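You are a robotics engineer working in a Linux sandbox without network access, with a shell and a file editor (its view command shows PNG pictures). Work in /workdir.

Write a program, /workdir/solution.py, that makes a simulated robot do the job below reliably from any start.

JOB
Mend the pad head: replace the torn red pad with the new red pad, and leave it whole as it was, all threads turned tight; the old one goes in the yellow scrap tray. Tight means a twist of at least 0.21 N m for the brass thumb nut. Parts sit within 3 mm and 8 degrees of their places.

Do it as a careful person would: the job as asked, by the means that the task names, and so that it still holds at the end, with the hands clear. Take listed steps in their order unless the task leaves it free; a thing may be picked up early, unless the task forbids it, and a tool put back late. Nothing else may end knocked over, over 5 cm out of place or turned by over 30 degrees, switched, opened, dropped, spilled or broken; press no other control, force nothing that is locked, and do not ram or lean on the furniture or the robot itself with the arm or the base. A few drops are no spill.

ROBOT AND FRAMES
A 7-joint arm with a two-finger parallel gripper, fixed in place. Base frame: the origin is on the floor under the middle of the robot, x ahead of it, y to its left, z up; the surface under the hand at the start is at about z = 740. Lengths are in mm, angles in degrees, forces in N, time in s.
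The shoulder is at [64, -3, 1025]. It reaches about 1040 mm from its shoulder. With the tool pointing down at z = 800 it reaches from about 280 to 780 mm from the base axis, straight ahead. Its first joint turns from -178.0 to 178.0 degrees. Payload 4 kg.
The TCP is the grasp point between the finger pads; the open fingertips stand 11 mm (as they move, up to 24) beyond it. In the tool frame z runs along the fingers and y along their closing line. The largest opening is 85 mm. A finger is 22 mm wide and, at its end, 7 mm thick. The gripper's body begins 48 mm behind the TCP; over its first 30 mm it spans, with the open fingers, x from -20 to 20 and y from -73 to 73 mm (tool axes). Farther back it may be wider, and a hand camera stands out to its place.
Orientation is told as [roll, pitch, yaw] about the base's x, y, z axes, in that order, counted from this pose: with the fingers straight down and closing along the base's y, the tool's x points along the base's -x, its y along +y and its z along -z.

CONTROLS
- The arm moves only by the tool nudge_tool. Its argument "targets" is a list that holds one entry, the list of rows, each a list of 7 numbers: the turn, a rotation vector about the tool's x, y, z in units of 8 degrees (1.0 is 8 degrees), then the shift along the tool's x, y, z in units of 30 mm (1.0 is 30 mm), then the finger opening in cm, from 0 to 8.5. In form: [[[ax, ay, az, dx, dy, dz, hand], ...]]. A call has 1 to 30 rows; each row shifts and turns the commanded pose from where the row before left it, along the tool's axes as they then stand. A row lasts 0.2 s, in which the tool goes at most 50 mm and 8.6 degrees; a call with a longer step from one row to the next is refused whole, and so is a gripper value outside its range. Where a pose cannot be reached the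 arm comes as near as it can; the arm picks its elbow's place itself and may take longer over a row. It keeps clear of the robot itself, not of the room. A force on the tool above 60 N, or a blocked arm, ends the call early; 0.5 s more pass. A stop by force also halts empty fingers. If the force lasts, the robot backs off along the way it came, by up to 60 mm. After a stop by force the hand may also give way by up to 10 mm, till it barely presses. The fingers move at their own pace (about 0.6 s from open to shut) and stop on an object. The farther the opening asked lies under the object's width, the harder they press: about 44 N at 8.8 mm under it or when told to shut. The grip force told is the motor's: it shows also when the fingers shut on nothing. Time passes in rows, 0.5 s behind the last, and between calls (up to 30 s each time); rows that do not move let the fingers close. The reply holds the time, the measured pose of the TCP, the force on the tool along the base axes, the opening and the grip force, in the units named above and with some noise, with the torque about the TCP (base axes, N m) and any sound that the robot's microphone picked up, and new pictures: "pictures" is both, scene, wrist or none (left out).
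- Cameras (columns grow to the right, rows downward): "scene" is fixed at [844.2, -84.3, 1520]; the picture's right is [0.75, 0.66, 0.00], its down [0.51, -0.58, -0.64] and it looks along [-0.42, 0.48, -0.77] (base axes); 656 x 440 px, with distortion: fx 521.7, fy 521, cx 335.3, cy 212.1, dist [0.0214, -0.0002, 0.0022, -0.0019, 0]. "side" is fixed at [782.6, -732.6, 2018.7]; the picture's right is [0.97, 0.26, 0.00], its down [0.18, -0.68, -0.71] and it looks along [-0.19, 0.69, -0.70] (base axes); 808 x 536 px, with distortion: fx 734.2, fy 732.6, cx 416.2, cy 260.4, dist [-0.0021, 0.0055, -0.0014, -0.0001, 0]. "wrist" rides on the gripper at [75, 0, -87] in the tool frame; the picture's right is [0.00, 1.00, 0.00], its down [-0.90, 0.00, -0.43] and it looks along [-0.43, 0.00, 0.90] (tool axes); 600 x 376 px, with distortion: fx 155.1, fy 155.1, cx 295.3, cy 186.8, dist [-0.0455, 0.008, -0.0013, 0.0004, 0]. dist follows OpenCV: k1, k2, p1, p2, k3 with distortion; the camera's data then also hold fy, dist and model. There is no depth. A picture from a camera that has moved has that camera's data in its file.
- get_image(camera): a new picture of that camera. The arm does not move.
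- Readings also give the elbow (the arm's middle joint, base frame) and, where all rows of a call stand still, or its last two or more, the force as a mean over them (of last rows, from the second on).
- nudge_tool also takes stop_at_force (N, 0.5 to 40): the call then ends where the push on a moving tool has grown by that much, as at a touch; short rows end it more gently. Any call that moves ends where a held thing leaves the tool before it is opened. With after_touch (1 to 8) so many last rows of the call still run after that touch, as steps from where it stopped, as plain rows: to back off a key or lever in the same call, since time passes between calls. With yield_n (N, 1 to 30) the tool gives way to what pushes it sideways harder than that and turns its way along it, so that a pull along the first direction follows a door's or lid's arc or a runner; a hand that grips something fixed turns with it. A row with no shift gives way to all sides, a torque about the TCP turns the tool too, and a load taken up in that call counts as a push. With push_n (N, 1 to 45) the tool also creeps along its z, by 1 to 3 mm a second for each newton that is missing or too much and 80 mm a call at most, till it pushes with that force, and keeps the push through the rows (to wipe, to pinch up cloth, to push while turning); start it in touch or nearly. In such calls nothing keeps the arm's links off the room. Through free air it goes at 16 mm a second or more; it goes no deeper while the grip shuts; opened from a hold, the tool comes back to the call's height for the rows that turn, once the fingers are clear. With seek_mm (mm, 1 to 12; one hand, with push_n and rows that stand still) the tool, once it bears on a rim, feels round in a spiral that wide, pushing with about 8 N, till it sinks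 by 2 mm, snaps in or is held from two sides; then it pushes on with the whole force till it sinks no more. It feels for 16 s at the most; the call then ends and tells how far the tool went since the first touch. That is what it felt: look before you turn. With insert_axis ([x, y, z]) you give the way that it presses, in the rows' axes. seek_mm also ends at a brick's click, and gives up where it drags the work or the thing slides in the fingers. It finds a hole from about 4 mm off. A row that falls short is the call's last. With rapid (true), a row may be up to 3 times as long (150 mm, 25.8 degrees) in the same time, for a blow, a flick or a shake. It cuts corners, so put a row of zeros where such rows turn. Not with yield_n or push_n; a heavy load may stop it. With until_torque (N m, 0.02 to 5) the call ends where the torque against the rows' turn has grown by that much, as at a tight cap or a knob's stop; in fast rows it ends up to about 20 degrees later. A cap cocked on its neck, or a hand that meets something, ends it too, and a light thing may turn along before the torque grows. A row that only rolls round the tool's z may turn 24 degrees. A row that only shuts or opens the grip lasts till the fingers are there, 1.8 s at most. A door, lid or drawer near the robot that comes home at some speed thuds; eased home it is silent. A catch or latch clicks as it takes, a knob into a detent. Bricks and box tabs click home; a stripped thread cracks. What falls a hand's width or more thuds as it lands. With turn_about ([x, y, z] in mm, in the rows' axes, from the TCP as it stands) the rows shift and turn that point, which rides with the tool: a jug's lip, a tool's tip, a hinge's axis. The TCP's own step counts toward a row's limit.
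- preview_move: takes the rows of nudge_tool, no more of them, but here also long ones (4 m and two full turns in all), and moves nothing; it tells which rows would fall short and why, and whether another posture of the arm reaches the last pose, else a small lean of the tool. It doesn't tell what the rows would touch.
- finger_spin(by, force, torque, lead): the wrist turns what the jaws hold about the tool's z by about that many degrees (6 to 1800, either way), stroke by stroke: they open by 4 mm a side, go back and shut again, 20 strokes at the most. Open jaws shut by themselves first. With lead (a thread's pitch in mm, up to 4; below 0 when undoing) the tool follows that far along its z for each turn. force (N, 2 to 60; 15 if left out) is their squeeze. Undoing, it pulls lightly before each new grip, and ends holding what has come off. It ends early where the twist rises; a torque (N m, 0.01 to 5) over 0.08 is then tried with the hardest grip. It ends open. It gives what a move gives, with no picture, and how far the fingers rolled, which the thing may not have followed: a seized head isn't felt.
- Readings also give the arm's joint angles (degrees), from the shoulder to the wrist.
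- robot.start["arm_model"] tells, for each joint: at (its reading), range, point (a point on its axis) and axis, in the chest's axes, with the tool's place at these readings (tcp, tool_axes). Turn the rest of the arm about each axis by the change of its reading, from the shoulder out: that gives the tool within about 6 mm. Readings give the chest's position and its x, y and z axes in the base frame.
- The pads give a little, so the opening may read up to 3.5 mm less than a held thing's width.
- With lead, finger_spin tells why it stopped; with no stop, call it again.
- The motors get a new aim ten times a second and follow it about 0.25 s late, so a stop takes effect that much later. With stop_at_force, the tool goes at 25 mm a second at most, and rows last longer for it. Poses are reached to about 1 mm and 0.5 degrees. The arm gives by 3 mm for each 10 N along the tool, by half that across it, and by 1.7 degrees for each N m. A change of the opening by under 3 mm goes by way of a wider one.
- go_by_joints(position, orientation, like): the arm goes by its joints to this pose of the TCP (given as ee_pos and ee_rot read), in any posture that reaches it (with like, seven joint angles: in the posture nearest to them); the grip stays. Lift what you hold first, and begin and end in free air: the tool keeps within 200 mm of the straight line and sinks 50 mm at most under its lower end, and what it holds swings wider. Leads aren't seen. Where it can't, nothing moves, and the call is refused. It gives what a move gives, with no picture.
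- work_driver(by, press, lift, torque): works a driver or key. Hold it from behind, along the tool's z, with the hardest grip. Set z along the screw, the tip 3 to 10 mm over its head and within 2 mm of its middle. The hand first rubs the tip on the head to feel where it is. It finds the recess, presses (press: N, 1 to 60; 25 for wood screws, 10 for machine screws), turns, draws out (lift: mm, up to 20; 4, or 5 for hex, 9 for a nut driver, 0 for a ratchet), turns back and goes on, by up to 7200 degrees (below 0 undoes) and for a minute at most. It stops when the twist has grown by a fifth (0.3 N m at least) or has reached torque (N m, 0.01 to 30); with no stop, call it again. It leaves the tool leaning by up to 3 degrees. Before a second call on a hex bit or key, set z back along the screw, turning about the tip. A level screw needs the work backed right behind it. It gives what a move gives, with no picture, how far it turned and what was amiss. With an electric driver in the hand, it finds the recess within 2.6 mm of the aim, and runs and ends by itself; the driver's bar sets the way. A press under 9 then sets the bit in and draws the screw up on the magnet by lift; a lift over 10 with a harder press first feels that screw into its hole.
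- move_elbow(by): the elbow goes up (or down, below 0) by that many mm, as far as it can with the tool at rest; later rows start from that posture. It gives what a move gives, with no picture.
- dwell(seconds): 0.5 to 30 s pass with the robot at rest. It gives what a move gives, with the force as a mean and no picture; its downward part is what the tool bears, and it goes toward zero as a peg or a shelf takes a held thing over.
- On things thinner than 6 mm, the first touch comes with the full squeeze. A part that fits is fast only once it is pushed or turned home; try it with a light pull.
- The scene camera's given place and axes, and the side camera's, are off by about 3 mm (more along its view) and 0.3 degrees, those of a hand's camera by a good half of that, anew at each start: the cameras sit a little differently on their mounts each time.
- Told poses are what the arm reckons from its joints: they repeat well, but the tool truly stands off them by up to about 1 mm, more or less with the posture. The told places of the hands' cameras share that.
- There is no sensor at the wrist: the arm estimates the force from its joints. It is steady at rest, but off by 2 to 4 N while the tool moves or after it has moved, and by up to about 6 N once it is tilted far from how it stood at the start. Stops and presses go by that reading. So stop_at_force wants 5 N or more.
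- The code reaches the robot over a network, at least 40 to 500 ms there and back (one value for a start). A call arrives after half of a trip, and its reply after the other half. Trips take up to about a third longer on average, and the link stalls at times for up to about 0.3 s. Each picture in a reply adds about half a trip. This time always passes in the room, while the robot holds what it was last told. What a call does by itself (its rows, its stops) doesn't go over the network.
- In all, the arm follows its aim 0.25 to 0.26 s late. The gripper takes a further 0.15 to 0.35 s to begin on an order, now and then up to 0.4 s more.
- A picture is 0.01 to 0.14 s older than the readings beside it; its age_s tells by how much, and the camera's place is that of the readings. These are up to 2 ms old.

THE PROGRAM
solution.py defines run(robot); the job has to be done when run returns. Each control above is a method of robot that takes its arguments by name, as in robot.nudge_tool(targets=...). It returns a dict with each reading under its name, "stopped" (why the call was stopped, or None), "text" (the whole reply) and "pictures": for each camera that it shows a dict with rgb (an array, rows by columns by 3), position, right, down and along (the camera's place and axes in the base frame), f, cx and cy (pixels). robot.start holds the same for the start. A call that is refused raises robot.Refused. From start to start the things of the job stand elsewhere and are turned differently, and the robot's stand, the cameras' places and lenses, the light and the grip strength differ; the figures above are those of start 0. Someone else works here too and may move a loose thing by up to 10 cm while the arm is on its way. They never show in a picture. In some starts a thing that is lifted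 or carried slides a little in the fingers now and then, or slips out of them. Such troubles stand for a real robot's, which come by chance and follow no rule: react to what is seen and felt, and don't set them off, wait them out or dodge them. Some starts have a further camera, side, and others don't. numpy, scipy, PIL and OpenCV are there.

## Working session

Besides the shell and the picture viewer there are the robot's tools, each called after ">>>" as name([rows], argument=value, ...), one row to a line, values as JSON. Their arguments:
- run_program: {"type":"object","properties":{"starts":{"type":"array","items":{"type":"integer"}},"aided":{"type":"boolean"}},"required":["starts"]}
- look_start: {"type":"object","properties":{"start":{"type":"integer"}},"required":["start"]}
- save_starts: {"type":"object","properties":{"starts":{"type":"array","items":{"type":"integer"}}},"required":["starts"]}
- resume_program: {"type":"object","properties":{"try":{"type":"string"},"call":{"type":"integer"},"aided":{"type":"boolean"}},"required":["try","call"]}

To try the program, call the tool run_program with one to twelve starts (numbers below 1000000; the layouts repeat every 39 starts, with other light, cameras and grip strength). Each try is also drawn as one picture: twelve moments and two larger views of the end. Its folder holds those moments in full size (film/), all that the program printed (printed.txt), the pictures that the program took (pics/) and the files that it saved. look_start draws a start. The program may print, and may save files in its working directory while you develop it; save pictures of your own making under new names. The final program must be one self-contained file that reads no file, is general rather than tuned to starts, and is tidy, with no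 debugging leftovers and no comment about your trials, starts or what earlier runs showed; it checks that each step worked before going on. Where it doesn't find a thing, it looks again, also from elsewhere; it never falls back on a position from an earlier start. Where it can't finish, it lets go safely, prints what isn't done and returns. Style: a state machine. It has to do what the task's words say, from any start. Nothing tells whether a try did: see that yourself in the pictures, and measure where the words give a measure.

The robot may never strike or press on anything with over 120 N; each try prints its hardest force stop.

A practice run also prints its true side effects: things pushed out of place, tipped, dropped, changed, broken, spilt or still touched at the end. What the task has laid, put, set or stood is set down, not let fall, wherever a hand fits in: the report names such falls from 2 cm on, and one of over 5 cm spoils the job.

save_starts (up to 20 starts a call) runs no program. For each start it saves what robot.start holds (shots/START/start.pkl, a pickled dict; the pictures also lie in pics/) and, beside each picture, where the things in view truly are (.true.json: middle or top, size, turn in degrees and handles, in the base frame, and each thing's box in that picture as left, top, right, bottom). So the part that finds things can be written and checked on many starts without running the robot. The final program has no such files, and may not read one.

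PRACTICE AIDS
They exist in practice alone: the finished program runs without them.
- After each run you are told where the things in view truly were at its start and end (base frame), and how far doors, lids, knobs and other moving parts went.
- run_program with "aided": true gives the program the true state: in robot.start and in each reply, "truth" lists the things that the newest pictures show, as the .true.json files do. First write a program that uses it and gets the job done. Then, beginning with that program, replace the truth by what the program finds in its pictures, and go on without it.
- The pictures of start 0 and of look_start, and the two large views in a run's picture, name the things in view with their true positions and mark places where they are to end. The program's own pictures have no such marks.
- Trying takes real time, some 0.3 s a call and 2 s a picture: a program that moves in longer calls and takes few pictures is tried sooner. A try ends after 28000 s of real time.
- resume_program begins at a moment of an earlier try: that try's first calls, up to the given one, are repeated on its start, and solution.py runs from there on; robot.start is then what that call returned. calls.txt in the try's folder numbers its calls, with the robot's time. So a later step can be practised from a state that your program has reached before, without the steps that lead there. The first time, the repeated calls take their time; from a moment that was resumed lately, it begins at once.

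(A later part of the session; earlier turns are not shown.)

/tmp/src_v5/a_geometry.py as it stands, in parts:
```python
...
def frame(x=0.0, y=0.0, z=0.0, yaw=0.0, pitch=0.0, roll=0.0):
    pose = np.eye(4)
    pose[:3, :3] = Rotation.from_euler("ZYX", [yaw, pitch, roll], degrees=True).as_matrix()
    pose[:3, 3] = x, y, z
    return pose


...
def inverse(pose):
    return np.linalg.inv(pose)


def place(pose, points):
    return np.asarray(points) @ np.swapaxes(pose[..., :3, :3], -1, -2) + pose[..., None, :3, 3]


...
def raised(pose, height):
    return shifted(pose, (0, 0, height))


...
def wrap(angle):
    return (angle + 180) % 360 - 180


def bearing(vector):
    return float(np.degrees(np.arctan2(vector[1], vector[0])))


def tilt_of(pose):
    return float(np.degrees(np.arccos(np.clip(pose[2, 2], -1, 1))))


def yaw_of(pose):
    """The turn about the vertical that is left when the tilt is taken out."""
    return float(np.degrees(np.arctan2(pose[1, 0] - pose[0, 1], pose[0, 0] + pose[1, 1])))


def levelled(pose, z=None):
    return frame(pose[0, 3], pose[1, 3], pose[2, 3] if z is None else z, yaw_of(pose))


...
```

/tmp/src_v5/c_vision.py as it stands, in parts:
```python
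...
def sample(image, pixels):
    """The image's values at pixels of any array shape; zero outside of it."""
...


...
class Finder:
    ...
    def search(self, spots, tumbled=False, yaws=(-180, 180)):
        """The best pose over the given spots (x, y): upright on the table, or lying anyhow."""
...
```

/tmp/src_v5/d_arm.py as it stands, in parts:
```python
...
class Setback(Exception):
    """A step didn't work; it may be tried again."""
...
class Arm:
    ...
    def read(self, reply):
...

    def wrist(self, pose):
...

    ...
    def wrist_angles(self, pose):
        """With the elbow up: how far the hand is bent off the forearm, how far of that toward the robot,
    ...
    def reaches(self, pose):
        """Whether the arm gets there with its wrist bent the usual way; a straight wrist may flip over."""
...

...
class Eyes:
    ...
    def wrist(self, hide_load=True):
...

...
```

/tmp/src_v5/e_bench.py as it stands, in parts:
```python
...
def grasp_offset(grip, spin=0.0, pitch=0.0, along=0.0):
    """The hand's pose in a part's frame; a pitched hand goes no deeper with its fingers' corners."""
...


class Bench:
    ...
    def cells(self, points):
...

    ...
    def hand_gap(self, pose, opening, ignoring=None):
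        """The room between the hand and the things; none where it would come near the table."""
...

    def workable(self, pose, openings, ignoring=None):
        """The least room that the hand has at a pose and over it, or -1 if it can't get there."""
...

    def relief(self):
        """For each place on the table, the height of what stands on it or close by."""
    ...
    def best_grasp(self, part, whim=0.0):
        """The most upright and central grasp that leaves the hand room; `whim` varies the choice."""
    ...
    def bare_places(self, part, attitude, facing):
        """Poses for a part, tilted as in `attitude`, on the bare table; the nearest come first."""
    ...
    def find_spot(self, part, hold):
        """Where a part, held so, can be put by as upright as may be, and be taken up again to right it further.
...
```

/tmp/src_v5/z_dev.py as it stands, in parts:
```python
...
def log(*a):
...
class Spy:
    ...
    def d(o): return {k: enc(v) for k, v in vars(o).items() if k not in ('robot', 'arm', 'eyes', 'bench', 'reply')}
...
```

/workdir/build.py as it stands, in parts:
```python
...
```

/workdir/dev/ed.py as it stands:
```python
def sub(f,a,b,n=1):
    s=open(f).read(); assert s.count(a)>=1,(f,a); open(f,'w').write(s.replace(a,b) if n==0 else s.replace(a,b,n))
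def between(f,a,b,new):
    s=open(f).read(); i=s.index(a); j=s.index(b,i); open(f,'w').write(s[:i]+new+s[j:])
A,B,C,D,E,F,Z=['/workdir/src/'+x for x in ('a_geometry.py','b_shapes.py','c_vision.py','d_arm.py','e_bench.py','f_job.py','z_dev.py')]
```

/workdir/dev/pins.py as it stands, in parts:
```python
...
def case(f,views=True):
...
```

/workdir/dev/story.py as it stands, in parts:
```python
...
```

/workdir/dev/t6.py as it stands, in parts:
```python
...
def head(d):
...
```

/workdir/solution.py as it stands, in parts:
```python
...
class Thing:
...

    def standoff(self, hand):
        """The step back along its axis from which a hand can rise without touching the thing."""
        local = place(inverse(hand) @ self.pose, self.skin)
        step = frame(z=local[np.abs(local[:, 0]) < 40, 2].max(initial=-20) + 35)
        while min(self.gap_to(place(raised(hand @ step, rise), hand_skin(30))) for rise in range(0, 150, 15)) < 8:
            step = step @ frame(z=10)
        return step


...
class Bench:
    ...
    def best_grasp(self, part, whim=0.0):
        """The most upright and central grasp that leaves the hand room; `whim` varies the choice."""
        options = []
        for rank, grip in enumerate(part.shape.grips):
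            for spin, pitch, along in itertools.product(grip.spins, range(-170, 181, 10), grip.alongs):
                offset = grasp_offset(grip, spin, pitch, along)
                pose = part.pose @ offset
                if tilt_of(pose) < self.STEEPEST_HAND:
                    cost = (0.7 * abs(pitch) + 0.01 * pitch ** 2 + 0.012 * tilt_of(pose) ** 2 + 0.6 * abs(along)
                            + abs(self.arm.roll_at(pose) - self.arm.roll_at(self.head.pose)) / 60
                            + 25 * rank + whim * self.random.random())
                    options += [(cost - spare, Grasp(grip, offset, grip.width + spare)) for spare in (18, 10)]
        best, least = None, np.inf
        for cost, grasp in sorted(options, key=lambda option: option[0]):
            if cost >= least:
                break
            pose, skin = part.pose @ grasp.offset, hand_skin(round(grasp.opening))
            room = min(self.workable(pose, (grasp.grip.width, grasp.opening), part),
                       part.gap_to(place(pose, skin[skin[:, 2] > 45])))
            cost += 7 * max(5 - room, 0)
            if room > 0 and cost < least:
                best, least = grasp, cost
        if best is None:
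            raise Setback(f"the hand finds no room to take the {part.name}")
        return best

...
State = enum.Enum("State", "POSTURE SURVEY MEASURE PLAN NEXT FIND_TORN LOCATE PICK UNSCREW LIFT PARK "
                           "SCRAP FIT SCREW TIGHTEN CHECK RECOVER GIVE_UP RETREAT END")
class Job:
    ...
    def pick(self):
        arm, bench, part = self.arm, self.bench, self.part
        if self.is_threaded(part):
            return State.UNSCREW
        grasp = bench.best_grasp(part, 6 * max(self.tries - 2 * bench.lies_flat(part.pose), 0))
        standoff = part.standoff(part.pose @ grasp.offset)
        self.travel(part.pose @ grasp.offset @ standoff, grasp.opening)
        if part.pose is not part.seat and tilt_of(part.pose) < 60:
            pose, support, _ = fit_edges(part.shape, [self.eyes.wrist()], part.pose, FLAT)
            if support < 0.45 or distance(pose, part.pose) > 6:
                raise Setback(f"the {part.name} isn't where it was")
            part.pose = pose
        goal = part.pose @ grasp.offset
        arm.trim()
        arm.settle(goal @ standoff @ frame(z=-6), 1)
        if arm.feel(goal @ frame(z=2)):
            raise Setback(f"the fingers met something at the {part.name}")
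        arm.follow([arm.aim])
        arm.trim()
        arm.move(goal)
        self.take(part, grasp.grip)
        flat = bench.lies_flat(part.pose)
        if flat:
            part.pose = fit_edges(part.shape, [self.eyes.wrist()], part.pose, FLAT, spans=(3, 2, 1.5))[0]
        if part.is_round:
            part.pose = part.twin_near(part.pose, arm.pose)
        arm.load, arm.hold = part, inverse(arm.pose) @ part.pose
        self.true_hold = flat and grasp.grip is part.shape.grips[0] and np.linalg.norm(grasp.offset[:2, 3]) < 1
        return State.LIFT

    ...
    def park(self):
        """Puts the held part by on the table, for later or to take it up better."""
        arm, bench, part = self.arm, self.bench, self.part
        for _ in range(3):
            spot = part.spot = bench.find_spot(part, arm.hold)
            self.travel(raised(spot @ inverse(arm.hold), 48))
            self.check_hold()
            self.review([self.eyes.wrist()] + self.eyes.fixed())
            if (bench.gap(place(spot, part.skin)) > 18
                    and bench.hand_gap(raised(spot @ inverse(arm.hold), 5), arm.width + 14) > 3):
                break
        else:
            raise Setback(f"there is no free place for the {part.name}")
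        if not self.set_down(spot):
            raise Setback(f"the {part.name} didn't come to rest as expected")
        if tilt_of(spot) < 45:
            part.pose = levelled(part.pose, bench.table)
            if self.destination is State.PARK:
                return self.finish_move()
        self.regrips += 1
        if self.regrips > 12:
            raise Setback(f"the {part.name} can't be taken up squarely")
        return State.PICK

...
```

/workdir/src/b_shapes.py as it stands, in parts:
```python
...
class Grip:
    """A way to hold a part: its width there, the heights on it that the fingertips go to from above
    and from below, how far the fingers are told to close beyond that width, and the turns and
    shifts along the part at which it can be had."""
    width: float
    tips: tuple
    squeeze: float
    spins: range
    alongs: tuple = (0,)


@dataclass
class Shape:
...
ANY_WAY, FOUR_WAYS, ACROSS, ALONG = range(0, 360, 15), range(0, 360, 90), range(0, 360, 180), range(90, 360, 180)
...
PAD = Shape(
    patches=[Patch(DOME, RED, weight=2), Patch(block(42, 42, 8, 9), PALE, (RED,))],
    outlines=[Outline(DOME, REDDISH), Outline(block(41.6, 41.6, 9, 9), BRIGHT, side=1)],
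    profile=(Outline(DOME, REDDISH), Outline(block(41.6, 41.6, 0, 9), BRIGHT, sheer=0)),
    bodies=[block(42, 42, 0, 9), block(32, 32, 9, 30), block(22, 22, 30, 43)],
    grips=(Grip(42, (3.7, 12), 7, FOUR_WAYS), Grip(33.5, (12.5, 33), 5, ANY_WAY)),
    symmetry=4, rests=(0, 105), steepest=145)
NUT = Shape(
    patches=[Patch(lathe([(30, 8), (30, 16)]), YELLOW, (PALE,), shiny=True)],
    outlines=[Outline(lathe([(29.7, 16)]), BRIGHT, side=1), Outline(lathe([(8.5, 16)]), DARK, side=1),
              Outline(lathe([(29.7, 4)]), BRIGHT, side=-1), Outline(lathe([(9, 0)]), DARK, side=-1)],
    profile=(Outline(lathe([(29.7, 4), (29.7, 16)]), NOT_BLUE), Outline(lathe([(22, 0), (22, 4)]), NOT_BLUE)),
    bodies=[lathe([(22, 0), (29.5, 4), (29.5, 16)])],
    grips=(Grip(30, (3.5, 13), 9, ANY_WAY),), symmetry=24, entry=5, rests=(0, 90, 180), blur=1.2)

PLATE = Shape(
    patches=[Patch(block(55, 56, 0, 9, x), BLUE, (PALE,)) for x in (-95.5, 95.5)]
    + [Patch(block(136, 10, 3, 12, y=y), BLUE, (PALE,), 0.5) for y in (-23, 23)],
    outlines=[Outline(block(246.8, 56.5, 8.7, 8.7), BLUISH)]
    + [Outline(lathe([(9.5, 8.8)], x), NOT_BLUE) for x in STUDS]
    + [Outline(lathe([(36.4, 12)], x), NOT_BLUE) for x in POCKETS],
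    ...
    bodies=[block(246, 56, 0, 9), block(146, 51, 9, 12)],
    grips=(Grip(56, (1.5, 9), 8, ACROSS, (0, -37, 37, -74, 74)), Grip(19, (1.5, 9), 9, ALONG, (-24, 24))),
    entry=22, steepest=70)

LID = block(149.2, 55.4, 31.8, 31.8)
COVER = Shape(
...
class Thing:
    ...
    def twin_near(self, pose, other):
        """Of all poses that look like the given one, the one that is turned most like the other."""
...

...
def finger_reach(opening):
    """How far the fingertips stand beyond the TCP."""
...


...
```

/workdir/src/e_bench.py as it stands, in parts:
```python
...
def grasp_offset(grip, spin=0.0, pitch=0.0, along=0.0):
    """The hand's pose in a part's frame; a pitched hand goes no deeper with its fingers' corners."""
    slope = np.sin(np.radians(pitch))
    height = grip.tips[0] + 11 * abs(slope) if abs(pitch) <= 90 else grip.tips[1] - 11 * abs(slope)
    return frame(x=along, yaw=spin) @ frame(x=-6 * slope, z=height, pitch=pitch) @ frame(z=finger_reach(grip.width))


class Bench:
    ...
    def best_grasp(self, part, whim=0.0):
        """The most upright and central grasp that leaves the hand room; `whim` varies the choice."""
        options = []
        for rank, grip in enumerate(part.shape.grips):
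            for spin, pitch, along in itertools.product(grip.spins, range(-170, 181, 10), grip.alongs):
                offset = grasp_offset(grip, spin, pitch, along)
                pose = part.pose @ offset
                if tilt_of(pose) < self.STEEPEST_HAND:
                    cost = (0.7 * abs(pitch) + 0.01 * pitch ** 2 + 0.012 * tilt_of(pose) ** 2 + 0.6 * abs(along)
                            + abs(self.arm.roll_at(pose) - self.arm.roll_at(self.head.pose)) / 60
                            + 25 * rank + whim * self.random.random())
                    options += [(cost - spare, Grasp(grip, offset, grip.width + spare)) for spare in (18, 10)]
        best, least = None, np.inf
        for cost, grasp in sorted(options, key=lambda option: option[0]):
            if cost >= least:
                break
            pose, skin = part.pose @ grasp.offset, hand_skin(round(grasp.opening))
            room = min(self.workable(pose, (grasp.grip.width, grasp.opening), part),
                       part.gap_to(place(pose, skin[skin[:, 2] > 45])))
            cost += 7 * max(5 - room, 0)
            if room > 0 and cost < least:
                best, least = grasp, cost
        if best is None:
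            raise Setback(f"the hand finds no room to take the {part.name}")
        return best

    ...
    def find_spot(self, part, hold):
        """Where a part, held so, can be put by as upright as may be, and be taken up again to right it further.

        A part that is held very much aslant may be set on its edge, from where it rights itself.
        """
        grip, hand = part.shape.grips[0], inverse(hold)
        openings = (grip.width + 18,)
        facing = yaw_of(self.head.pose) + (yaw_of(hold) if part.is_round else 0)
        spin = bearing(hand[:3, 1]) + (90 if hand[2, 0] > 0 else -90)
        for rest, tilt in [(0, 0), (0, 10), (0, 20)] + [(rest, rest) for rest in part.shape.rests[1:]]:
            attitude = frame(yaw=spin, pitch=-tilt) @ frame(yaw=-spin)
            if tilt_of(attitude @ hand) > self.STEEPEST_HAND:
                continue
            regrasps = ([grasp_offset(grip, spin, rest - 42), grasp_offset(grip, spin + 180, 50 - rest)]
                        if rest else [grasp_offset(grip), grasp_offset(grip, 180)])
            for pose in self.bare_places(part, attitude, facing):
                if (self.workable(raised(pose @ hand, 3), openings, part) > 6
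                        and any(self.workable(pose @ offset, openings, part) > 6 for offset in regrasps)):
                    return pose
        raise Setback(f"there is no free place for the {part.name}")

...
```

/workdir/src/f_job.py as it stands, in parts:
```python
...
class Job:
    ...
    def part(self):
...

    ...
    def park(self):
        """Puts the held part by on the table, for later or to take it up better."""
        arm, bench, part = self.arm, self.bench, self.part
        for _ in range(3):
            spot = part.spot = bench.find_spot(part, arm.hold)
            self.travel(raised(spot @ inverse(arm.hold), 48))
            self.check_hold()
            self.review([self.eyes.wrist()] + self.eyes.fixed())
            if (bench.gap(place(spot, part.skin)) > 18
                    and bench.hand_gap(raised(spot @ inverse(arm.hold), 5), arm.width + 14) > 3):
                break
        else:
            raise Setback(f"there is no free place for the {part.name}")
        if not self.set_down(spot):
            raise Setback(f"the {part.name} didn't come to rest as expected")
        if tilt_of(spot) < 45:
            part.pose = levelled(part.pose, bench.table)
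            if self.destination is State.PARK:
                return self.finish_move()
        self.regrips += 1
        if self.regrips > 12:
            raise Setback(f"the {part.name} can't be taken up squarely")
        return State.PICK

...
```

View /workdir/pics/z.jpg

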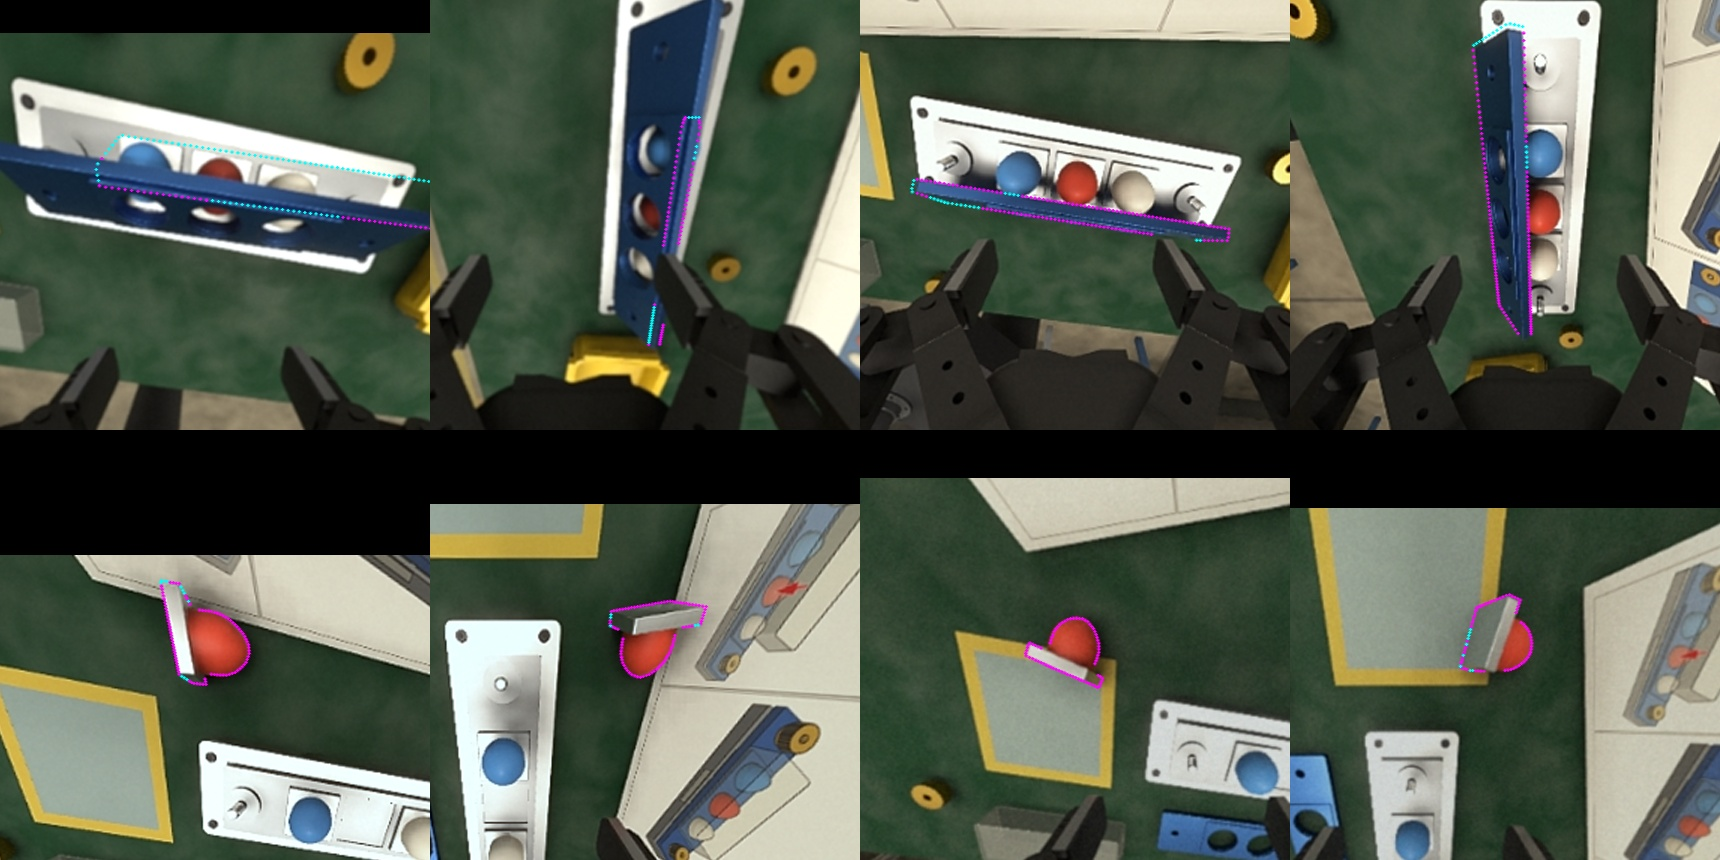

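```bash
cd /workdir; awk '/^== PICK clamp plate call 312/{f=1} f' runs/019_start5/log.txt | grep -B1 -E "^!!|grasp" | grep -E "^!!|grasp|  #" | sed -E 's/ t[0-9.]+ / /; s/ j3.*//; s/ +/ /g' | cut -c1-130 | head -12; echo; awk '/call 362/{f=1} /call 62/{f=0} f' runs/019_start20/log.txt | grep -B1 -E "^!!|grasp" | grep -E "^!!|grasp|  #" | sed -E 's/ t[0-9.]+ / /; s/ j3.*//; s/ +/ /g' | cut -c1-130 | head -22; grep "T new red" runs/019_start20/log.txt | sed -n '4,16p' | cut -c21-70 | tr '\n' ';'
```

```text
 grasp w19 (1.5, 9) tilt 40 [ 24. 11.33 26.66 -90. -40. 0. ] open 37
!! PICK: the fingers didn't close on the clamp plate
 grasp w19 (1.5, 9) tilt 50 [ 24. 13.5 25.11 -90. -50. 0. ] open 37
!! PICK: the fingers didn't close on the clamp plate
 grasp w19 (1.5, 9) tilt 50 [-24. 13.5 25.11 -90. -50. 0. ] open 37
!! PICK: the fingers didn't close on the clamp plate
 grasp w19 (1.5, 9) tilt 50 [ 24. 13.5 25.11 -90. -50. 0. ] open 37
!! PICK: the fingers didn't close on the clamp plate
 grasp w19 (1.5, 9) tilt 50 [-24. 13.5 25.11 -90. -50. 0. ] open 37
!! PICK: the fingers didn't close on the clamp plate
 grasp w19 (1.5, 9) tilt 50 [-24. 13.5 25.11 -90. -50. 0. ] open 37
!! PICK: the fingers didn't close on the clamp plate

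 grasp w33.5 (12.5, 33) tilt 110 [ 4.15 -15.5 14.77 -75. -70. 180. ] open 51.5
!! PICK: the fingers didn't close on the new pad
 grasp w33.5 (12.5, 33) tilt 110 [ 4.15 -15.5 14.77 -75. -70. 180. ] open 51.5
!! PICK: the fingers didn't close on the new pad
 grasp w33.5 (12.5, 33) tilt 110 [ 4.15 -15.5 14.77 -75. -70. 180. ] open 51.5
!! PICK: the fingers didn't close on the new pad
 grasp w33.5 (12.5, 33) tilt 110 [ 4.15 -15.5 14.77 105. 70. 180. ] open 51.5
!! PICK: the fingers didn't close on the new pad
 grasp w33.5 (12.5, 33) tilt 110 [ 4.15 -15.5 14.77 -75. -70. 180. ] open 51.5
!! PICK: the fingers didn't close on the new pad
 grasp w42 (3.7, 12) tilt 120 [ -0. -14.12 -8.68 -90. -60. -180. ] open 60
 grasp w42 (3.7, 12) tilt 70 [-15.32 0. 21.66 180. 70. 0. ] open 60
 grasp w42 (3.7, 12) tilt 0 [ 0. 0. 26. -90. 0. 0.] open 60
 grasp w42 (3.7, 12) tilt 0 [ 0. 0. 26. 90. 0. 0.] open 60
 grasp w42 (3.7, 12) tilt 0 [ 0. 0. 26. 180. 0. 0.] open 60
 grasp w42 (3.7, 12) tilt 0 [ 0. 0. 26. -90. 0. 0.] open 60
[402.0, 693.0, 778.0] yaw -100.0 tilt 0 z [757.0, ;[415.0, 655.0, 814.0] yaw -96.0 tilt 0 z [792.0, 8;[403.0, 703.0, 757.0] yaw 120.0 tilt 106 z [731.0,;[403.0, 701.0, 757.0] yaw 118.0 tilt 107 z [730.0,;[402.0, 702.0, 757.0] yaw 119.0 tilt 106 z [731.0,;[402.0, 700.0, 757.0] yaw 116.0 tilt 107 z [730.0,;[402.0, 700.0, 757.0] yaw 116.0 tilt 106 z [731.0,;[401.0, 699.0, 757.0] yaw 113.0 tilt 107 z [730.0,;[401.0, 699.0, 757.0] yaw 113.0 tilt 106 z [731.0,;[401.0, 697.0, 757.0] yaw 111.0 tilt 107 z [730.0,;[400.0, 697.0, 757.0] yaw 111.0 tilt 106 z [731.0,;[400.0, 695.0, 757.0] yaw 108.0 tilt 107 z [730.0,;[399.0, 694.0, 757.0] yaw 108.0 tilt 106 z [731.0,;
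```

```bash
cd /workdir; for s in 5 20; do grep -v "^      T" runs/019_start$s/log.txt | grep -B1 "^!! PICK" | grep "  #" | sed -E 's/.* (w[0-9.]+ g[0-9.]+).*/\1/' | tr '\n' ';'; echo; done; echo ALL; cat > /tmp/t.py <<'EOF'
import re,glob,collections
H=collections.defaultdict(list)
for f in sorted(glob.glob('/workdir/runs/01[2-9]_start*/log.txt')):
    g=None
    for l in open(f):
        m=re.search(r'grasp w(\S+) .*tilt (\d+)',l)
        if m: g=(float(m[1]),int(m[2])); continue
        m=re.search(r'#\d+ .* w([\d.]+) g([\d.]+)',l)
        if m: w=float(m[1])
        if g and (l.startswith('== LIFT') or 'close on' in l):
            if g[0] in(19,33.5) or 'close' in l: H[g].append(f'{w:.0f}'+('!' if 'close' in l else ''))
            g=None
        if l.startswith('!!'): g=None
for k in sorted(H): print(k,' '.join(H[k]))
EOF
python3 /tmp/t.py
```

```text
w11.6 g19.0;w11.6 g13.3;w11.6 g19.4;w11.6 g18.3;w11.6 g19.6;w11.6 g8.9;w11.6 g14.7;w11.6 g7.9;w11.6 g19.6;w11.6 g10.4;w11.6 g20.1;
w45.1 g44.6;w44.8 g45.0;w44.8 g44.0;w44.4 g44.3;w44.0 g44.8;
ALL
(19.0, 0) 18 18 18 18 18 18 18 18 18 18
(19.0, 10) 20 19
(19.0, 20) 20 20
(19.0, 40) 12!
(19.0, 50) 12! 12! 12! 12! 12! 12! 12! 12! 12! 12!
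(33.5, 0) 34 34 34 34 34 34 34 34 34 34 34 34 34 34 34 34 34 34 33 34 34 34 34 34 34 34 34 34 34 34 34 34 34 34 34 34 34 34 34 34 34 34 34 34 34 34 34 34 34 34 34 34 34 34 34 34 34 34 34 34 34 34 34 34 34 34 34 34 34 34 34 34 34 33
(33.5, 10) 33 34
(33.5, 40) 33
(33.5, 60) 34
(33.5, 70) 33
(33.5, 110) 45! 45! 45! 44! 44!
(42.0, 130) 35! 35! 35! 35! 35!
(56.0, 130) 51!
```

```bash
cd /workdir; export OMP_NUM_THREADS=1; cp -r src /tmp/src_v6; cat > /tmp/e.py <<'EOF'
exec(open('/workdir/dev/ed.py').read())
between(B,'''    """A way to hold a part:''','''    width: float''','''    """A way to hold a part: its width there, the heights on it that the fingertips go to from above
    and from below, how far the fingers are told to close beyond that width, and the turns, the
    shifts along the part and the most pitch at which it can be had.

    A `sideways` grip spans the part's height; it serves to fetch the part out of a corner.
    """
''')
sub(B,'''    alongs: tuple = (0,)
''','''    alongs: tuple = (0,)
    most_pitch: float = 180.0
    sideways: bool = False
''')
sub(B,'''Grip(33.5, (12.5, 33), 5, ANY_WAY)),''','''Grip(33.5, (12.5,), 5, ANY_WAY, most_pitch=70),
           Grip(43, (-7,), 6, FOUR_WAYS, most_pitch=40, sideways=True)),''')
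sub(B,'''    grips=(Grip(30, (3.5, 13), 9, ANY_WAY),), symmetry=24,''','''    grips=(Grip(30, (3.5, 13), 9, ANY_WAY), Grip(16, (-5,), 9, ANY_WAY, most_pitch=0, sideways=True)),
    symmetry=24,''')
sub(B,'''(0, -37, 37, -74, 74)), Grip(19, (1.5, 9), 9, ALONG, (-24, 24))),
    entry=22, steepest=70)''','''(0, -37, 37, -74, 74)),
           Grip(19, (1.5,), 9, ALONG, (-24, 24), most_pitch=20),
           Grip(9, (7,), 9, ACROSS, (-86, 86), most_pitch=20, sideways=True)),
    entry=22, steepest=90)''')
sub(E,'''    height = grip.tips[0] + 11 * abs(slope) if abs(pitch) <= 90 else grip.tips[1] - 11 * abs(slope)
    return frame(x=along, yaw=spin) @ frame(x=-6 * slope, z=height, pitch=pitch) @ frame(z=finger_reach(grip.width))
''','''    height = grip.tips[0] + 11 * abs(slope) if abs(pitch) <= 90 else grip.tips[1] - 11 * abs(slope)
    base = frame(along, 0, grip.width / 2, spin, roll=90) if grip.sideways else frame(along, yaw=spin)
    return base @ frame(x=-6 * slope, z=height, pitch=pitch) @ frame(z=finger_reach(grip.width))
''')
sub(E,'''            for spin, pitch, along in itertools.product(grip.spins, range(-170, 181, 10), grip.alongs):
''','''            pitches = [pitch for pitch in range(-170, 181, 10) if abs(pitch) <= grip.most_pitch]
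            for spin, pitch, along in itertools.product(grip.spins, pitches, grip.alongs):
''')
sub(E,"+ 25 * rank + whim","+ 25 * rank + 250 * grip.sideways + whim")
between(E,'''        openings = (grip.width + 18,)
''','''        raise Setback(f"there is no free place''','''        opening = (self.arm.width if self.arm.load else grip.width) + 18
        facing = yaw_of(self.head.pose) + (yaw_of(hold) if part.is_round else 0)
        if abs(hand[2, 1]) > 0.7:
            spin = 90 * round(bearing(hand[:3, 2]) / 90)
        else:
            spin = bearing(hand[:3, 1]) + (90 if hand[2, 0] > 0 else -90)
        for rest, tilt in [(0, 0), (0, 10), (0, 20), *((rest, rest) for rest in part.shape.rests[1:]), (0, 41)]:
            attitude = frame(yaw=spin, pitch=-tilt) @ frame(yaw=-spin)
            if tilt_of(attitude @ hand) > self.STEEPEST_HAND:
                continue
            regrasps = ([grasp_offset(grip, spin, rest - 42), grasp_offset(grip, spin + 180, 50 - rest)]
                        if rest else [grasp_offset(grip), grasp_offset(grip, 180)])
            for pose in self.bare_places(part, attitude, facing):
                resting = pose if rest else levelled(pose, self.table)
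                if (self.workable(raised(pose @ hand, 3), (opening,), part) > 6
                        and any(self.workable(resting @ offset, (grip.width + 18,), part) > 6 for offset in regrasps)):
                    return pose
''')
EOF
python3 /tmp/e.py; cat > /tmp/t.py <<'EOF'
exec(open('/workdir/dev/pins.py').read())
def go(c,pose):
    b,p=c.bench,c.part; p.pose=pose; a=b.arm; out=[]
    try:
        for k in range(5):
            t=time.time(); a.load=None; g=b.best_grasp(p); a.load,a.hold,a.width=p,inverse(g.offset),g.grip.width
            hand=p.pose@g.offset
            if p.is_round: p.pose=p.twin_near(p.pose,hand); a.hold=inverse(hand)@p.pose
            out.append(f'w{g.grip.width}/{g.opening} hold{tilt_of(a.hold):.0f} hand{tilt_of(hand):.0f} room{b.workable(hand,(g.grip.width,g.opening),p):.1f}')
            if tilt_of(a.hold)<25: break
            s=b.find_spot(p,a.hold); out.append(f'-> {tilt_of(s):.0f}/{tilt_of(s@inverse(a.hold)):.0f} {time.time()-t:.0f}s;'); p.spot=s; p.pose=s if tilt_of(s)>45 else levelled(s,b.table)
    except Setback as e: out.append(str(e))
    print(c.tag,' '.join(out))
for s,n in ((3,191),(5,312),(5,345),(10,344),(20,310)):
    c=case(f'/workdir/runs/019_start{s}/pin{n:04d}.pkl',False); go(c,c.pose)
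for v,y in ((-58,0),(58,180),(-58,15)):
    c=case(f'/workdir/runs/019_start10/pin0344.pkl',False); c.part=[t for t in c.bench.things if t.shape is NUT][0]; go(c,c.bench.head.pose@frame(20,v,15,y,90)@frame(yaw=37))
EOF
python3 /tmp/t.py
```

```text
019/3#0191 the hand finds no room to take the clamp plate
019/5#0312 w9/27 hold90 hand33 room4.0 -> 41/49 1s; w56/74 hold0 hand0 room74.9
019/5#0345 w9/27 hold90 hand26 room4.2 -> 41/49 1s; w56/74 hold0 hand0 room74.9
019/10#0344 w43/61 hold90 hand26 room4.2 -> 105/25 2s; w42/60 hold60 hand45 room18.2 -> 105/45 4s; w42/60 hold60 hand45 room17.9 -> 20/40 3s; w42/60 hold0 hand0 room6.7
019/20#0310 w42/60 hold120 hand13 room30.5 -> 105/15 0s; w42/60 hold60 hand45 room8.8 -> 10/50 0s; w42/60 hold0 hand0 room8.5
019/10#0344 w16/34 hold90 hand7 room4.5 -> 90/0 1s; w30/48 hold50 hand40 room57.7 -> 0/50 0s; w30/48 hold0 hand0 room26.8
019/10#0344 the hand finds no room to take the thumb nut
019/10#0344 w16/34 hold90 hand22 room0.5 -> 90/0 1s; w30/48 hold50 hand40 room57.7 -> 0/50 0s; w30/48 hold0 hand0 room26.8
```

```bash
cd /workdir; export OMP_NUM_THREADS=1; cp /tmp/t.py dev/regrip_test.py; cat > /tmp/t.py <<'EOF'
exec(open('/workdir/dev/pins.py').read())
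c=case('/workdir/runs/019_start3/pin0191.pkl',False); b,p=c.bench,c.part; p.pose=c.pose; g=PLATE.grips[2]
for spin in (0,180):
  for al in (-86,86):
    h=p.pose@grasp_offset(g,spin,0,al)
    if tilt_of(h)<53: print(round(tilt_of(h)),np.round(b.arm.wrist_angles(h)),b.arm.reaches(h),round(b.hand_gap(h,19,p),1),round(b.hand_gap(h,27,p),1))
c=case('/workdir/runs/019_start10/pin0344.pkl',False); b,p,a=c.bench,c.part,c.bench.arm; p.pose=c.pose; a.load=p; a.width=42
for pitch in (60,-60):
  for spin in (0,90,180,270):
    s=b.find_spot(p,inverse(grasp_offset(PAD.grips[0],spin,pitch))); print(pitch,spin,round(tilt_of(s)),end='; ')
EOF
python3 /tmp/t.py
```

```text
27 [122.  58. -96.] False 4.4 4.6
27 [122.  58. -80.] False 3.4 3.5
60 0 105; 60 90 105; 60 180 105; 60 270 105; -60 0 105; -60 90 105; -60 180 105; -60 270 105; 
```

```bash
cd /workdir; export OMP_NUM_THREADS=1; cat > /tmp/e.py <<'EOF'
exec(open('/workdir/dev/ed.py').read())
between(B,'''    """A way to hold a part:''','''    width: float''','''    """A way to hold a part: its width there, the heights on it that the fingertips go to from above
    and from below, how far the fingers are told to close beyond that width, and the turns, the
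    shifts along the part and the most pitch at which it can be had.

    On their way there the fingers stand wider by one of the `spares`. A `sideways` grip spans the
    part's height; it serves to fetch the part out of a corner.
    """
''')
sub(B,'''    sideways: bool = False
''','''    spares: tuple = (18, 10)
    sideways: bool = False
''')
sub(B,"Grip(9, (7,), 9, ACROSS, (-86, 86), most_pitch=20, sideways=True)","Grip(9, (0,), 9, ACROSS, (-85, 85), most_pitch=0, spares=(75,), sideways=True)")
sub(E,"for spare in (18, 10)]","for spare in grip.spares]")
sub(B,'''    def standoff(self, hand):''','''    def stood_up(self):
        """The pose that it takes when it is tipped upright on its lower long edge."""
        side = np.sign(self.pose[2, 1])
        edge = frame(y=-side * self.skin[:, 1].max())
        slope = -np.degrees(np.arcsin(self.pose[2, 0]))
        foot = frame(*(self.pose @ edge)[:3, 3], bearing(self.pose[:, 0]), slope, 90 * side)
        return foot @ inverse(edge @ frame(z=self.height / 3))

    def standoff(self, hand):''')
sub(F,'''            return State.UNSCREW
''','''            return State.UNSCREW
        if part is self.plate and abs(part.pose[2, 1]) > 0.76:
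            part.pose = part.stood_up()  # It leans on something; the closing fingers will stand it up.
''')
EOF
python3 /tmp/e.py; sed -i 's/p.pose=pose; a=b.arm; out=\[\]/p.pose=pose; a=b.arm; out=[]; p.pose=p.stood_up() if p.shape is PLATE else pose/' dev/regrip_test.py; python3 dev/regrip_test.py | head -3; python3 build.py dev resume 019_start3 191; echo "STOP_AT = lambda s, name: name == 'NEXT'" >> solution.py
```

```text
019/3#0191 w9/84 hold90 hand0 room5.5 there is no free place for the clamp plate
019/5#0312 w9/84 hold90 hand0 room6.5 -> 41/49 1s; w56/74 hold0 hand0 room66.0
019/5#0345 w9/84 hold90 hand0 room5.2 -> 41/49 1s; w56/74 hold0 hand0 room49.3
resume at PICK
1701 lines
```

```bash
cd /workdir; export OMP_NUM_THREADS=1; cat > /tmp/t.py <<'EOF'
exec(open('/workdir/dev/pins.py').read())
import collections
c=case('/workdir/runs/019_start3/pin0191.pkl',False); b,p,a=c.bench,c.part,c.bench.arm; p.pose=c.pose; p.pose=p.stood_up(); g=b.best_grasp(p); a.load=p; a.width=9; hand=g.offset
spin=90*round(bearing(hand[:3,2])/90); att=frame(yaw=spin,pitch=-41)@frame(yaw=-spin); C=collections.Counter()
for pose in b.bare_places(p,att,-45):
    h=raised(pose@hand,3); w=a.wrist_angles(h); o=a.wrist(h)-a.shoulder
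    C[round(wrap(yaw_of(pose)+45)),'bend'*int(w[0]>112)+'inw'*int(w[1]<12)+'roll'*int(abs(w[2])>158)+'far'*int(np.linalg.norm(o)>723)+'gap'*int(b.hand_gap(h,27,p)<6)]+=1
print(sorted(C.items()))
uv=np.stack(np.meshgrid(np.arange(-600,600,2),np.arange(350,-300,-2)),-1); P=place(b.head.pose,np.pad(uv,((0,0),(0,0),(0,1))))
im=np.dstack([np.clip(sample(b.relief(),b.cells(P)),0,1)*255,np.clip(sample(b.room,b.cells(P))*5,0,255),0*uv[...,0]]).astype(np.uint8); cv2.imwrite('pics/z.jpg',im)
EOF
python3 /tmp/t.py
```

```text
[((-180, 'inw'), 115), ((-180, 'inwgap'), 4), ((-135, 'rollgap'), 2), ((-90, ''), 1), ((-90, 'bendfar'), 3), ((-90, 'gap'), 1), ((-90, 'rollfargap'), 3), ((-90, 'rollgap'), 1), ((-45, 'bendfar'), 2), ((0, 'bend'), 22), ((0, 'bendfar'), 22), ((0, 'bendfargap'), 91), ((0, 'bendgap'), 8), ((45, 'bendfar'), 2), ((45, 'bendfargap'), 3), ((90, 'bendfar'), 4), ((90, 'far'), 2), ((90, 'fargap'), 7), ((135, ''), 1), ((135, 'far'), 2), ((135, 'inw'), 1), ((135, 'inwgap'), 2)]
```

View /workdir/pics/z.jpg

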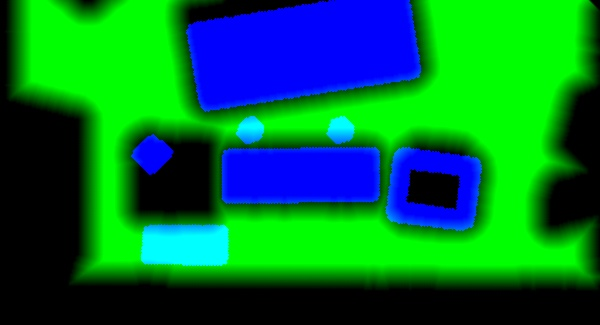

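```bash
cd /workdir; export OMP_NUM_THREADS=1; cat > /tmp/e.py <<'EOF'
exec(open('/workdir/dev/ed.py').read())
sub(E,'''        for rest, tilt in [(0, 0), (0, 10), (0, 20), *((rest, rest) for rest in part.shape.rests[1:]), (0, 41)]:
''','''        last_resorts = [(rest, rest) for rest in part.shape.rests[1:]] or [(0, 41), (0, 53), (0, 65)]
        for rest, tilt in [(0, 0), (0, 10), (0, 20)] + last_resorts:
''')
sub(F,"if tilt_of(spot) < 45:","if tilt_of(spot) < 80:")
EOF
python3 /tmp/e.py; python3 dev/regrip_test.py | head -3; python3 build.py dev resume 019_start3 191; echo "STOP_AT = lambda s, name: name == 'NEXT'" >> solution.py
```

```text
019/3#0191 w9/84 hold90 hand0 room5.5 -> 53/37 2s; w9/84 hold90 hand37 room18.6 -> 53/37 2s; w9/84 hold90 hand37 room18.6 -> 53/37 2s; w9/84 hold90 hand37 room18.6 -> 53/37 2s; w9/84 hold90 hand37 room18.6 -> 53/37 2s;
019/5#0312 w9/84 hold90 hand0 room6.5 -> 41/49 1s; w56/74 hold0 hand0 room66.0
019/5#0345 w9/84 hold90 hand0 room5.2 -> 41/49 0s; w56/74 hold0 hand0 room49.3
resume at PICK
1702 lines
```

>>> resume_program(try="019_start3", call=191, aided=true)

```text
start 3: the program ran to its end; ended at 630 s after 47 calls; force stops 0; side effects: none; picture: runs/020_start3/film.png
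truly, at the start (base frame, mm): blue printing pad middle [468.0, 465.0, 783.0], turned -45.0 degrees; new red pad middle [324.0, 672.0, 761.0], turned 96.0 degrees; white printing pad middle [536.0, 398.0, 783.0], turned -45.0 degrees; clamp plate middle [502.0, 432.0, 777.0], turned -45.0 degrees; dust cover middle [502.0, 432.0, 796.0], turned -45.0 degrees; brass thumb nut middle [428.0, 506.0, 788.0], turned -45.0 degrees; brass thumb nut middle [576.0, 357.0, 788.0], turned -45.0 degrees; torn red pad middle [502.0, 432.0, 783.0], turned -45.0 degrees; yellow scrap tray top [674.0, 226.0, 744.0], turned -51.0 degrees; scrap tray middle [674.0, 226.0, 760.0], turned -51.0 degrees; pad head middle [502.0, 432.0, 771.0], turned -45.0 degrees; leaflet middle [696.0, 620.0, 873.0], turned -36.0 degrees
truly, at the end (base frame, mm): blue printing pad middle [468.0, 466.0, 783.0], turned -45.0 degrees; new red pad middle [324.0, 672.0, 761.0], turned 96.0 degrees; white printing pad middle [536.0, 398.0, 783.0], turned -45.0 degrees; clamp plate middle [396.0, 325.0, 746.0], turned -45.0 degrees; dust cover middle [240.0, 495.0, 756.0], turned -45.0 degrees; brass thumb nut middle [495.0, 566.0, 748.0], turned 18.0 degrees; brass thumb nut middle [622.0, 438.0, 748.0], turned 32.0 degrees; torn red pad middle [502.0, 432.0, 783.0], turned -45.0 degrees; yellow scrap tray top [674.0, 226.0, 744.0], turned -51.0 degrees; pad head middle [502.0, 432.0, 771.0], turned -45.0 degrees; scrap tray middle [674.0, 226.0, 760.0], turned -51.0 degrees; leaflet middle [696.0, 620.0, 873.0], turned -36.0 degrees
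Stopped, because the clamp plate didn't come to rest as expected. Not done: torn pad not put in the tray; new pad not fitted; clamp plate not fitted; thumb nut not fitted; thumb nut not fitted; dust cover not fitted
PARK#208
```

```bash
cd /workdir; sed -i 's/tilt_of(s)>45/tilt_of(s)>80/' dev/regrip_test.py; grep -E "  #(19[6-9]|20[0-9]|210) |T clamp|^!!" runs/020_start3/log.txt | sed -E 's/ t[0-9.]+ / /; s/ j3.*//; s/ +/ /g; s/\{.*\}//' | cut -c1-120 | grep -v get_image; python3 build.py dev resume 019_start5 312; echo "STOP_AT = lambda s, name: name == 'NEXT'" >> solution.py
```

```text
 T clamp plate [490.0, 420.0, 792.0] yaw -43.0 tilt 58 z [765.0, 820.0]
 #196 nudge1 p[424.2, 473.1, 816.4] r[0.0, 0.3, 136.3] F[-1.05, -1.82, 1.23] Tz0.13 w85.3 g0.1
 #197 nudge2 p[424.0, 473.1, 814.4] r[0.1, 0.3, 136.8] F[-1.4, -1.2, 1.4] Tz0.18 w85.3 g0.0
 #198 nudge2 p[423.8, 472.6, 814.3] r[0.2, 0.4, 136.2] F[-1.87, -1.14, 0.75] Tz-0.28 w9.3 g37.9
 T clamp plate [483.0, 412.0, 793.0] yaw -44.0 tilt 90 z [765.0, 821.0]
== LIFT clamp plate call 198 t 551.5 cpu 1
 #199 nudge13  p[424.4, 473.0, 851.4] r[0.0, -0.1, 136.8] F[-1.0, 0.0, -3.3] Tz0.11 w9.3 g37.9
 T clamp plate [485.0, 414.0, 829.0] yaw -43.0 tilt 90 z [800.0, 858.0]
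 #200 nudge13 p[343.1, 393.5, 833.2] r[37.3, 0.4, 134.7] F[-1.1, -1.6, -2.4] Tz0.13 w8.7 g38.1
 T clamp plate [392.0, 323.0, 817.0] yaw -46.0 tilt 53 z [791.0, 843.0]
 #201 nudge1  p[343.2, 393.5, 833.4] r[37.3, 0.4, 134.7] F[-0.66, -1.36, -2.57] Tz0.15 w8.7 g37.6
 T clamp plate [392.0, 323.0, 817.0] yaw -46.0 tilt 53 z [791.0, 844.0]
 #204 nudge2 p[343.4, 392.8, 807.5] r[37.3, 0.4, 134.7] F[-2.6, -0.2, -5.2] Tz0.34 w8.7 g37.7
 T clamp plate [392.0, 322.0, 791.0] yaw -46.0 tilt 53 z [765.0, 818.0]
 #205 nudge4  p[342.9, 393.2, 790.6] r[37.3, 0.4, 134.7] F[-1.9, -2.0, -4.1] Tz0.14 w8.7 g38.0
 T clamp plate [392.0, 323.0, 775.0] yaw -46.0 tilt 53 z [748.0, 801.0]
 #206 nudge14  p[343.7, 393.4, 781.6] r[37.3, 0.5, 134.8] F[-0.6, -0.9, -3.0] Tz0.23 w8.7 g38.2
 T clamp plate [393.0, 323.0, 766.0] yaw -46.0 tilt 52 z [740.0, 792.0]
 #207 nudge2 p[343.9, 393.6, 781.7] r[37.3, 0.5, 134.7] F[-0.7, -1.11, -1.5] Tz0.27 w23.5 g0.5
 T clamp plate [395.0, 325.0, 764.0] yaw -46.0 tilt 45 z [740.0, 788.0]
 #208 nudge5 p[359.9, 410.4, 812.9] r[37.3, 0.5, 134.7] F[-0.5, -0.4, -1.4] Tz0.31 w23.2 g0.1
 T clamp plate [407.0, 337.0, 746.0] yaw -47.0 tilt 0 z [740.0, 752.0]
!! PARK: the clamp plate didn't come to rest as expected
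 #209 nudge2 p[359.9, 410.3, 813.0] r[37.3, 0.5, 134.7] F[-0.24, -0.32, -1.59] Tz0.37 w43.2 g0.0
 #210 nudge7  p[372.5, 423.3, 836.6] r[37.3, 0.5, 134.7] F[0.2, -2.7, -2.2] Tz0.1 w43.2 g0.1
 T clamp plate [407.0, 336.0, 746.0] yaw -47.0 tilt 0 z [740.0, 752.0]
== LIFT clamp plate call 226 t 613.1 cpu 14
 T clamp plate [407.0, 336.0, 782.0] yaw -47.0 tilt 0 z [776.0, 788.0]
 T clamp plate [396.0, 325.0, 794.0] yaw -45.0 tilt 0 z [788.0, 801.0]
 T clamp plate [396.0, 325.0, 768.0] yaw -45.0 tilt 0 z [762.0, 774.0]
 T clamp plate [396.0, 325.0, 751.0] yaw -45.0 tilt 0 z [745.0, 758.0]
 T clamp plate [396.0, 325.0, 746.0] yaw -45.0 tilt 0 z [740.0, 753.0]
 T clamp plate [396.0, 325.0, 746.0] yaw -45.0 tilt 0 z [740.0, 752.0]
resume at PICK
1702 lines
```

>>> resume_program(try="019_start5", call=312, aided=true)

```text
start 5: the program ran to its end; ended at 898 s after 104 calls; force stops 0; side effects: none; picture: runs/021_start5/film.png
truly, at the start (base frame, mm): blue printing pad middle [433.0, 359.0, 783.0], turned -45.0 degrees; new red pad middle [283.0, 378.0, 761.0], turned 98.0 degrees; white printing pad middle [501.0, 292.0, 783.0], turned -45.0 degrees; clamp plate middle [467.0, 325.0, 777.0], turned -45.0 degrees; dust cover middle [467.0, 325.0, 796.0], turned -45.0 degrees; brass thumb nut middle [392.0, 400.0, 788.0], turned -45.0 degrees; brass thumb nut middle [541.0, 251.0, 788.0], turned -45.0 degrees; torn red pad middle [467.0, 325.0, 783.0], turned -45.0 degrees; yellow scrap tray top [658.0, 80.0, 744.0], turned -35.0 degrees; pad head middle [467.0, 325.0, 771.0], turned -45.0 degrees
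truly, at the end (base frame, mm): blue printing pad middle [433.0, 359.0, 783.0], turned -45.0 degrees; new red pad middle [467.0, 325.0, 783.0], turned 45.0 degrees; white printing pad middle [501.0, 292.0, 783.0], turned -45.0 degrees; clamp plate middle [467.0, 326.0, 777.0], turned -45.0 degrees; dust cover middle [156.0, 424.0, 756.0], turned -45.0 degrees; brass thumb nut middle [249.0, 303.0, 748.0], turned 115.0 degrees; brass thumb nut middle [630.0, 219.0, 748.0], turned 48.0 degrees; torn red pad middle [662.0, 80.0, 765.0], turned -44.0 degrees; yellow scrap tray top [658.0, 80.0, 744.0], turned -35.0 degrees; pad head middle [467.0, 325.0, 771.0], turned -45.0 degrees; leaflet middle [592.0, 485.0, 873.0], turned -36.0 degrees; scrap tray middle [658.0, 80.0, 760.0], turned -35.0 degrees
Stopped, because the clamp plate isn't where it was. Not done: thumb nut not fitted; thumb nut not fitted; dust cover not fitted
PICK#332 PICK#345
```

```bash
cd /workdir; export OMP_NUM_THREADS=1; python3 dev/story.py 021 500; grep -B3 "^!!" runs/021_start5/log.txt | grep -E "fit|T clamp" | cut -c1-150;  grep pinpoint runs/021_start5/log.txt | cut -c1-120; python3 build.py dev resume 019_start10 344; echo "STOP_AT = lambda s, name: name == 'NEXT'" >> solution.py
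```

```text
5 Stopp 
   #332 PICK: clamp plate isn't where it was [1.42 t0] <w56 0> #345 PICK: clamp plate isn't where it was [1.40 t0] [1.42 t0] <w56 0> <w56 0>
    fit PLATE n1 sup 0.82 step [ 2.19 12.12  0.    0.    0.   -2.2 ] -> [378.12 190.75 740.9  -47.24   0.     0.  ]
      T clamp plate [456.0, 207.0, 746.0] yaw -51.0 tilt 0 z [740.0, 752.0]
    fit PLATE n1 sup 0.00 step [ 0.  0.  0.  0.  0. -0.] -> [378.07 190.83 740.9  -47.23   0.     0.  ]
    pinpoint clamp plate sup 1.42 [378.07 190.83 740.9  -47.23   0.     0.  ] tilt 0 cpu 8.1
    pinpoint clamp plate sup 1.40 [456.71 206.45 740.9  -51.49   0.     0.  ] tilt 0 cpu 7.9
    pinpoint clamp plate sup 1.42 [456.98 206.51 740.9  -51.45   0.     0.  ] tilt 0 cpu 7.8Traceback (most recent call last):
  File "/workdir/build.py", line 14, in <module>
    s+=f'RESUME = {base64.b64encode(blob)!r}\n'
                   ~~~~~~~~~~~~~~~~^^^^^^
    encoded = binascii.b2a_base64(s, newline=False)
TypeError: a bytes-like object is required, not 'NoneType'
```

>>> resume_program(try="019_start10", call=344, aided=true)

```text
start 10: the program ran to its end; ended at 1230 s after 120 calls; force stops 0; side effects: none; picture: runs/022_start10/film.png
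truly, at the start (base frame, mm): blue printing pad middle [539.0, 395.0, 783.0], turned -45.0 degrees; new red pad middle [430.0, 594.0, 761.0], turned -21.0 degrees; white printing pad middle [607.0, 327.0, 783.0], turned -45.0 degrees; clamp plate middle [573.0, 361.0, 777.0], turned -45.0 degrees; dust cover middle [573.0, 361.0, 796.0], turned -45.0 degrees; brass thumb nut middle [498.0, 435.0, 788.0], turned -45.0 degrees; brass thumb nut middle [647.0, 287.0, 788.0], turned -45.0 degrees; torn red pad middle [573.0, 361.0, 783.0], turned -45.0 degrees; yellow scrap tray top [704.0, 91.0, 744.0], turned -26.0 degrees; scrap tray middle [704.0, 91.0, 760.0], turned -26.0 degrees
truly, at the end (base frame, mm): blue printing pad middle [538.0, 395.0, 783.0], turned -45.0 degrees; new red pad middle [555.0, 526.0, 757.0], turned 53.0 degrees; white printing pad middle [606.0, 327.0, 783.0], turned -45.0 degrees; clamp plate middle [496.0, 284.0, 746.0], turned -45.0 degrees; dust cover middle [318.0, 432.0, 756.0], turned -45.0 degrees; brass thumb nut middle [248.0, 543.0, 748.0], turned 30.0 degrees; brass thumb nut middle [714.0, 232.0, 748.0], turned 47.0 degrees; torn red pad middle [708.0, 90.0, 765.0], turned -75.0 degrees; yellow scrap tray top [704.0, 91.0, 744.0], turned -26.0 degrees; pad head middle [572.0, 361.0, 771.0], turned -45.0 degrees; scrap tray middle [704.0, 91.0, 760.0], turned -26.0 degrees
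Stopped, because the hand finds no room to take the clamp plate. Not done: clamp plate not fitted; thumb nut not fitted; thumb nut not fitted; dust cover not fitted
PICK#319 PICK#337 PICK#347 PICK#358 PICK#368 PICK#378 PICK#389 PICK#399 PICK#410 PICK#420 PICK#430
```

```bash
cd /workdir; python3 build.py dev resume 019_start10 352 && echo "STOP_AT = lambda s, name: name == 'NEXT'" >> solution.py
```

```text
resume at PICK
1702 lines
```

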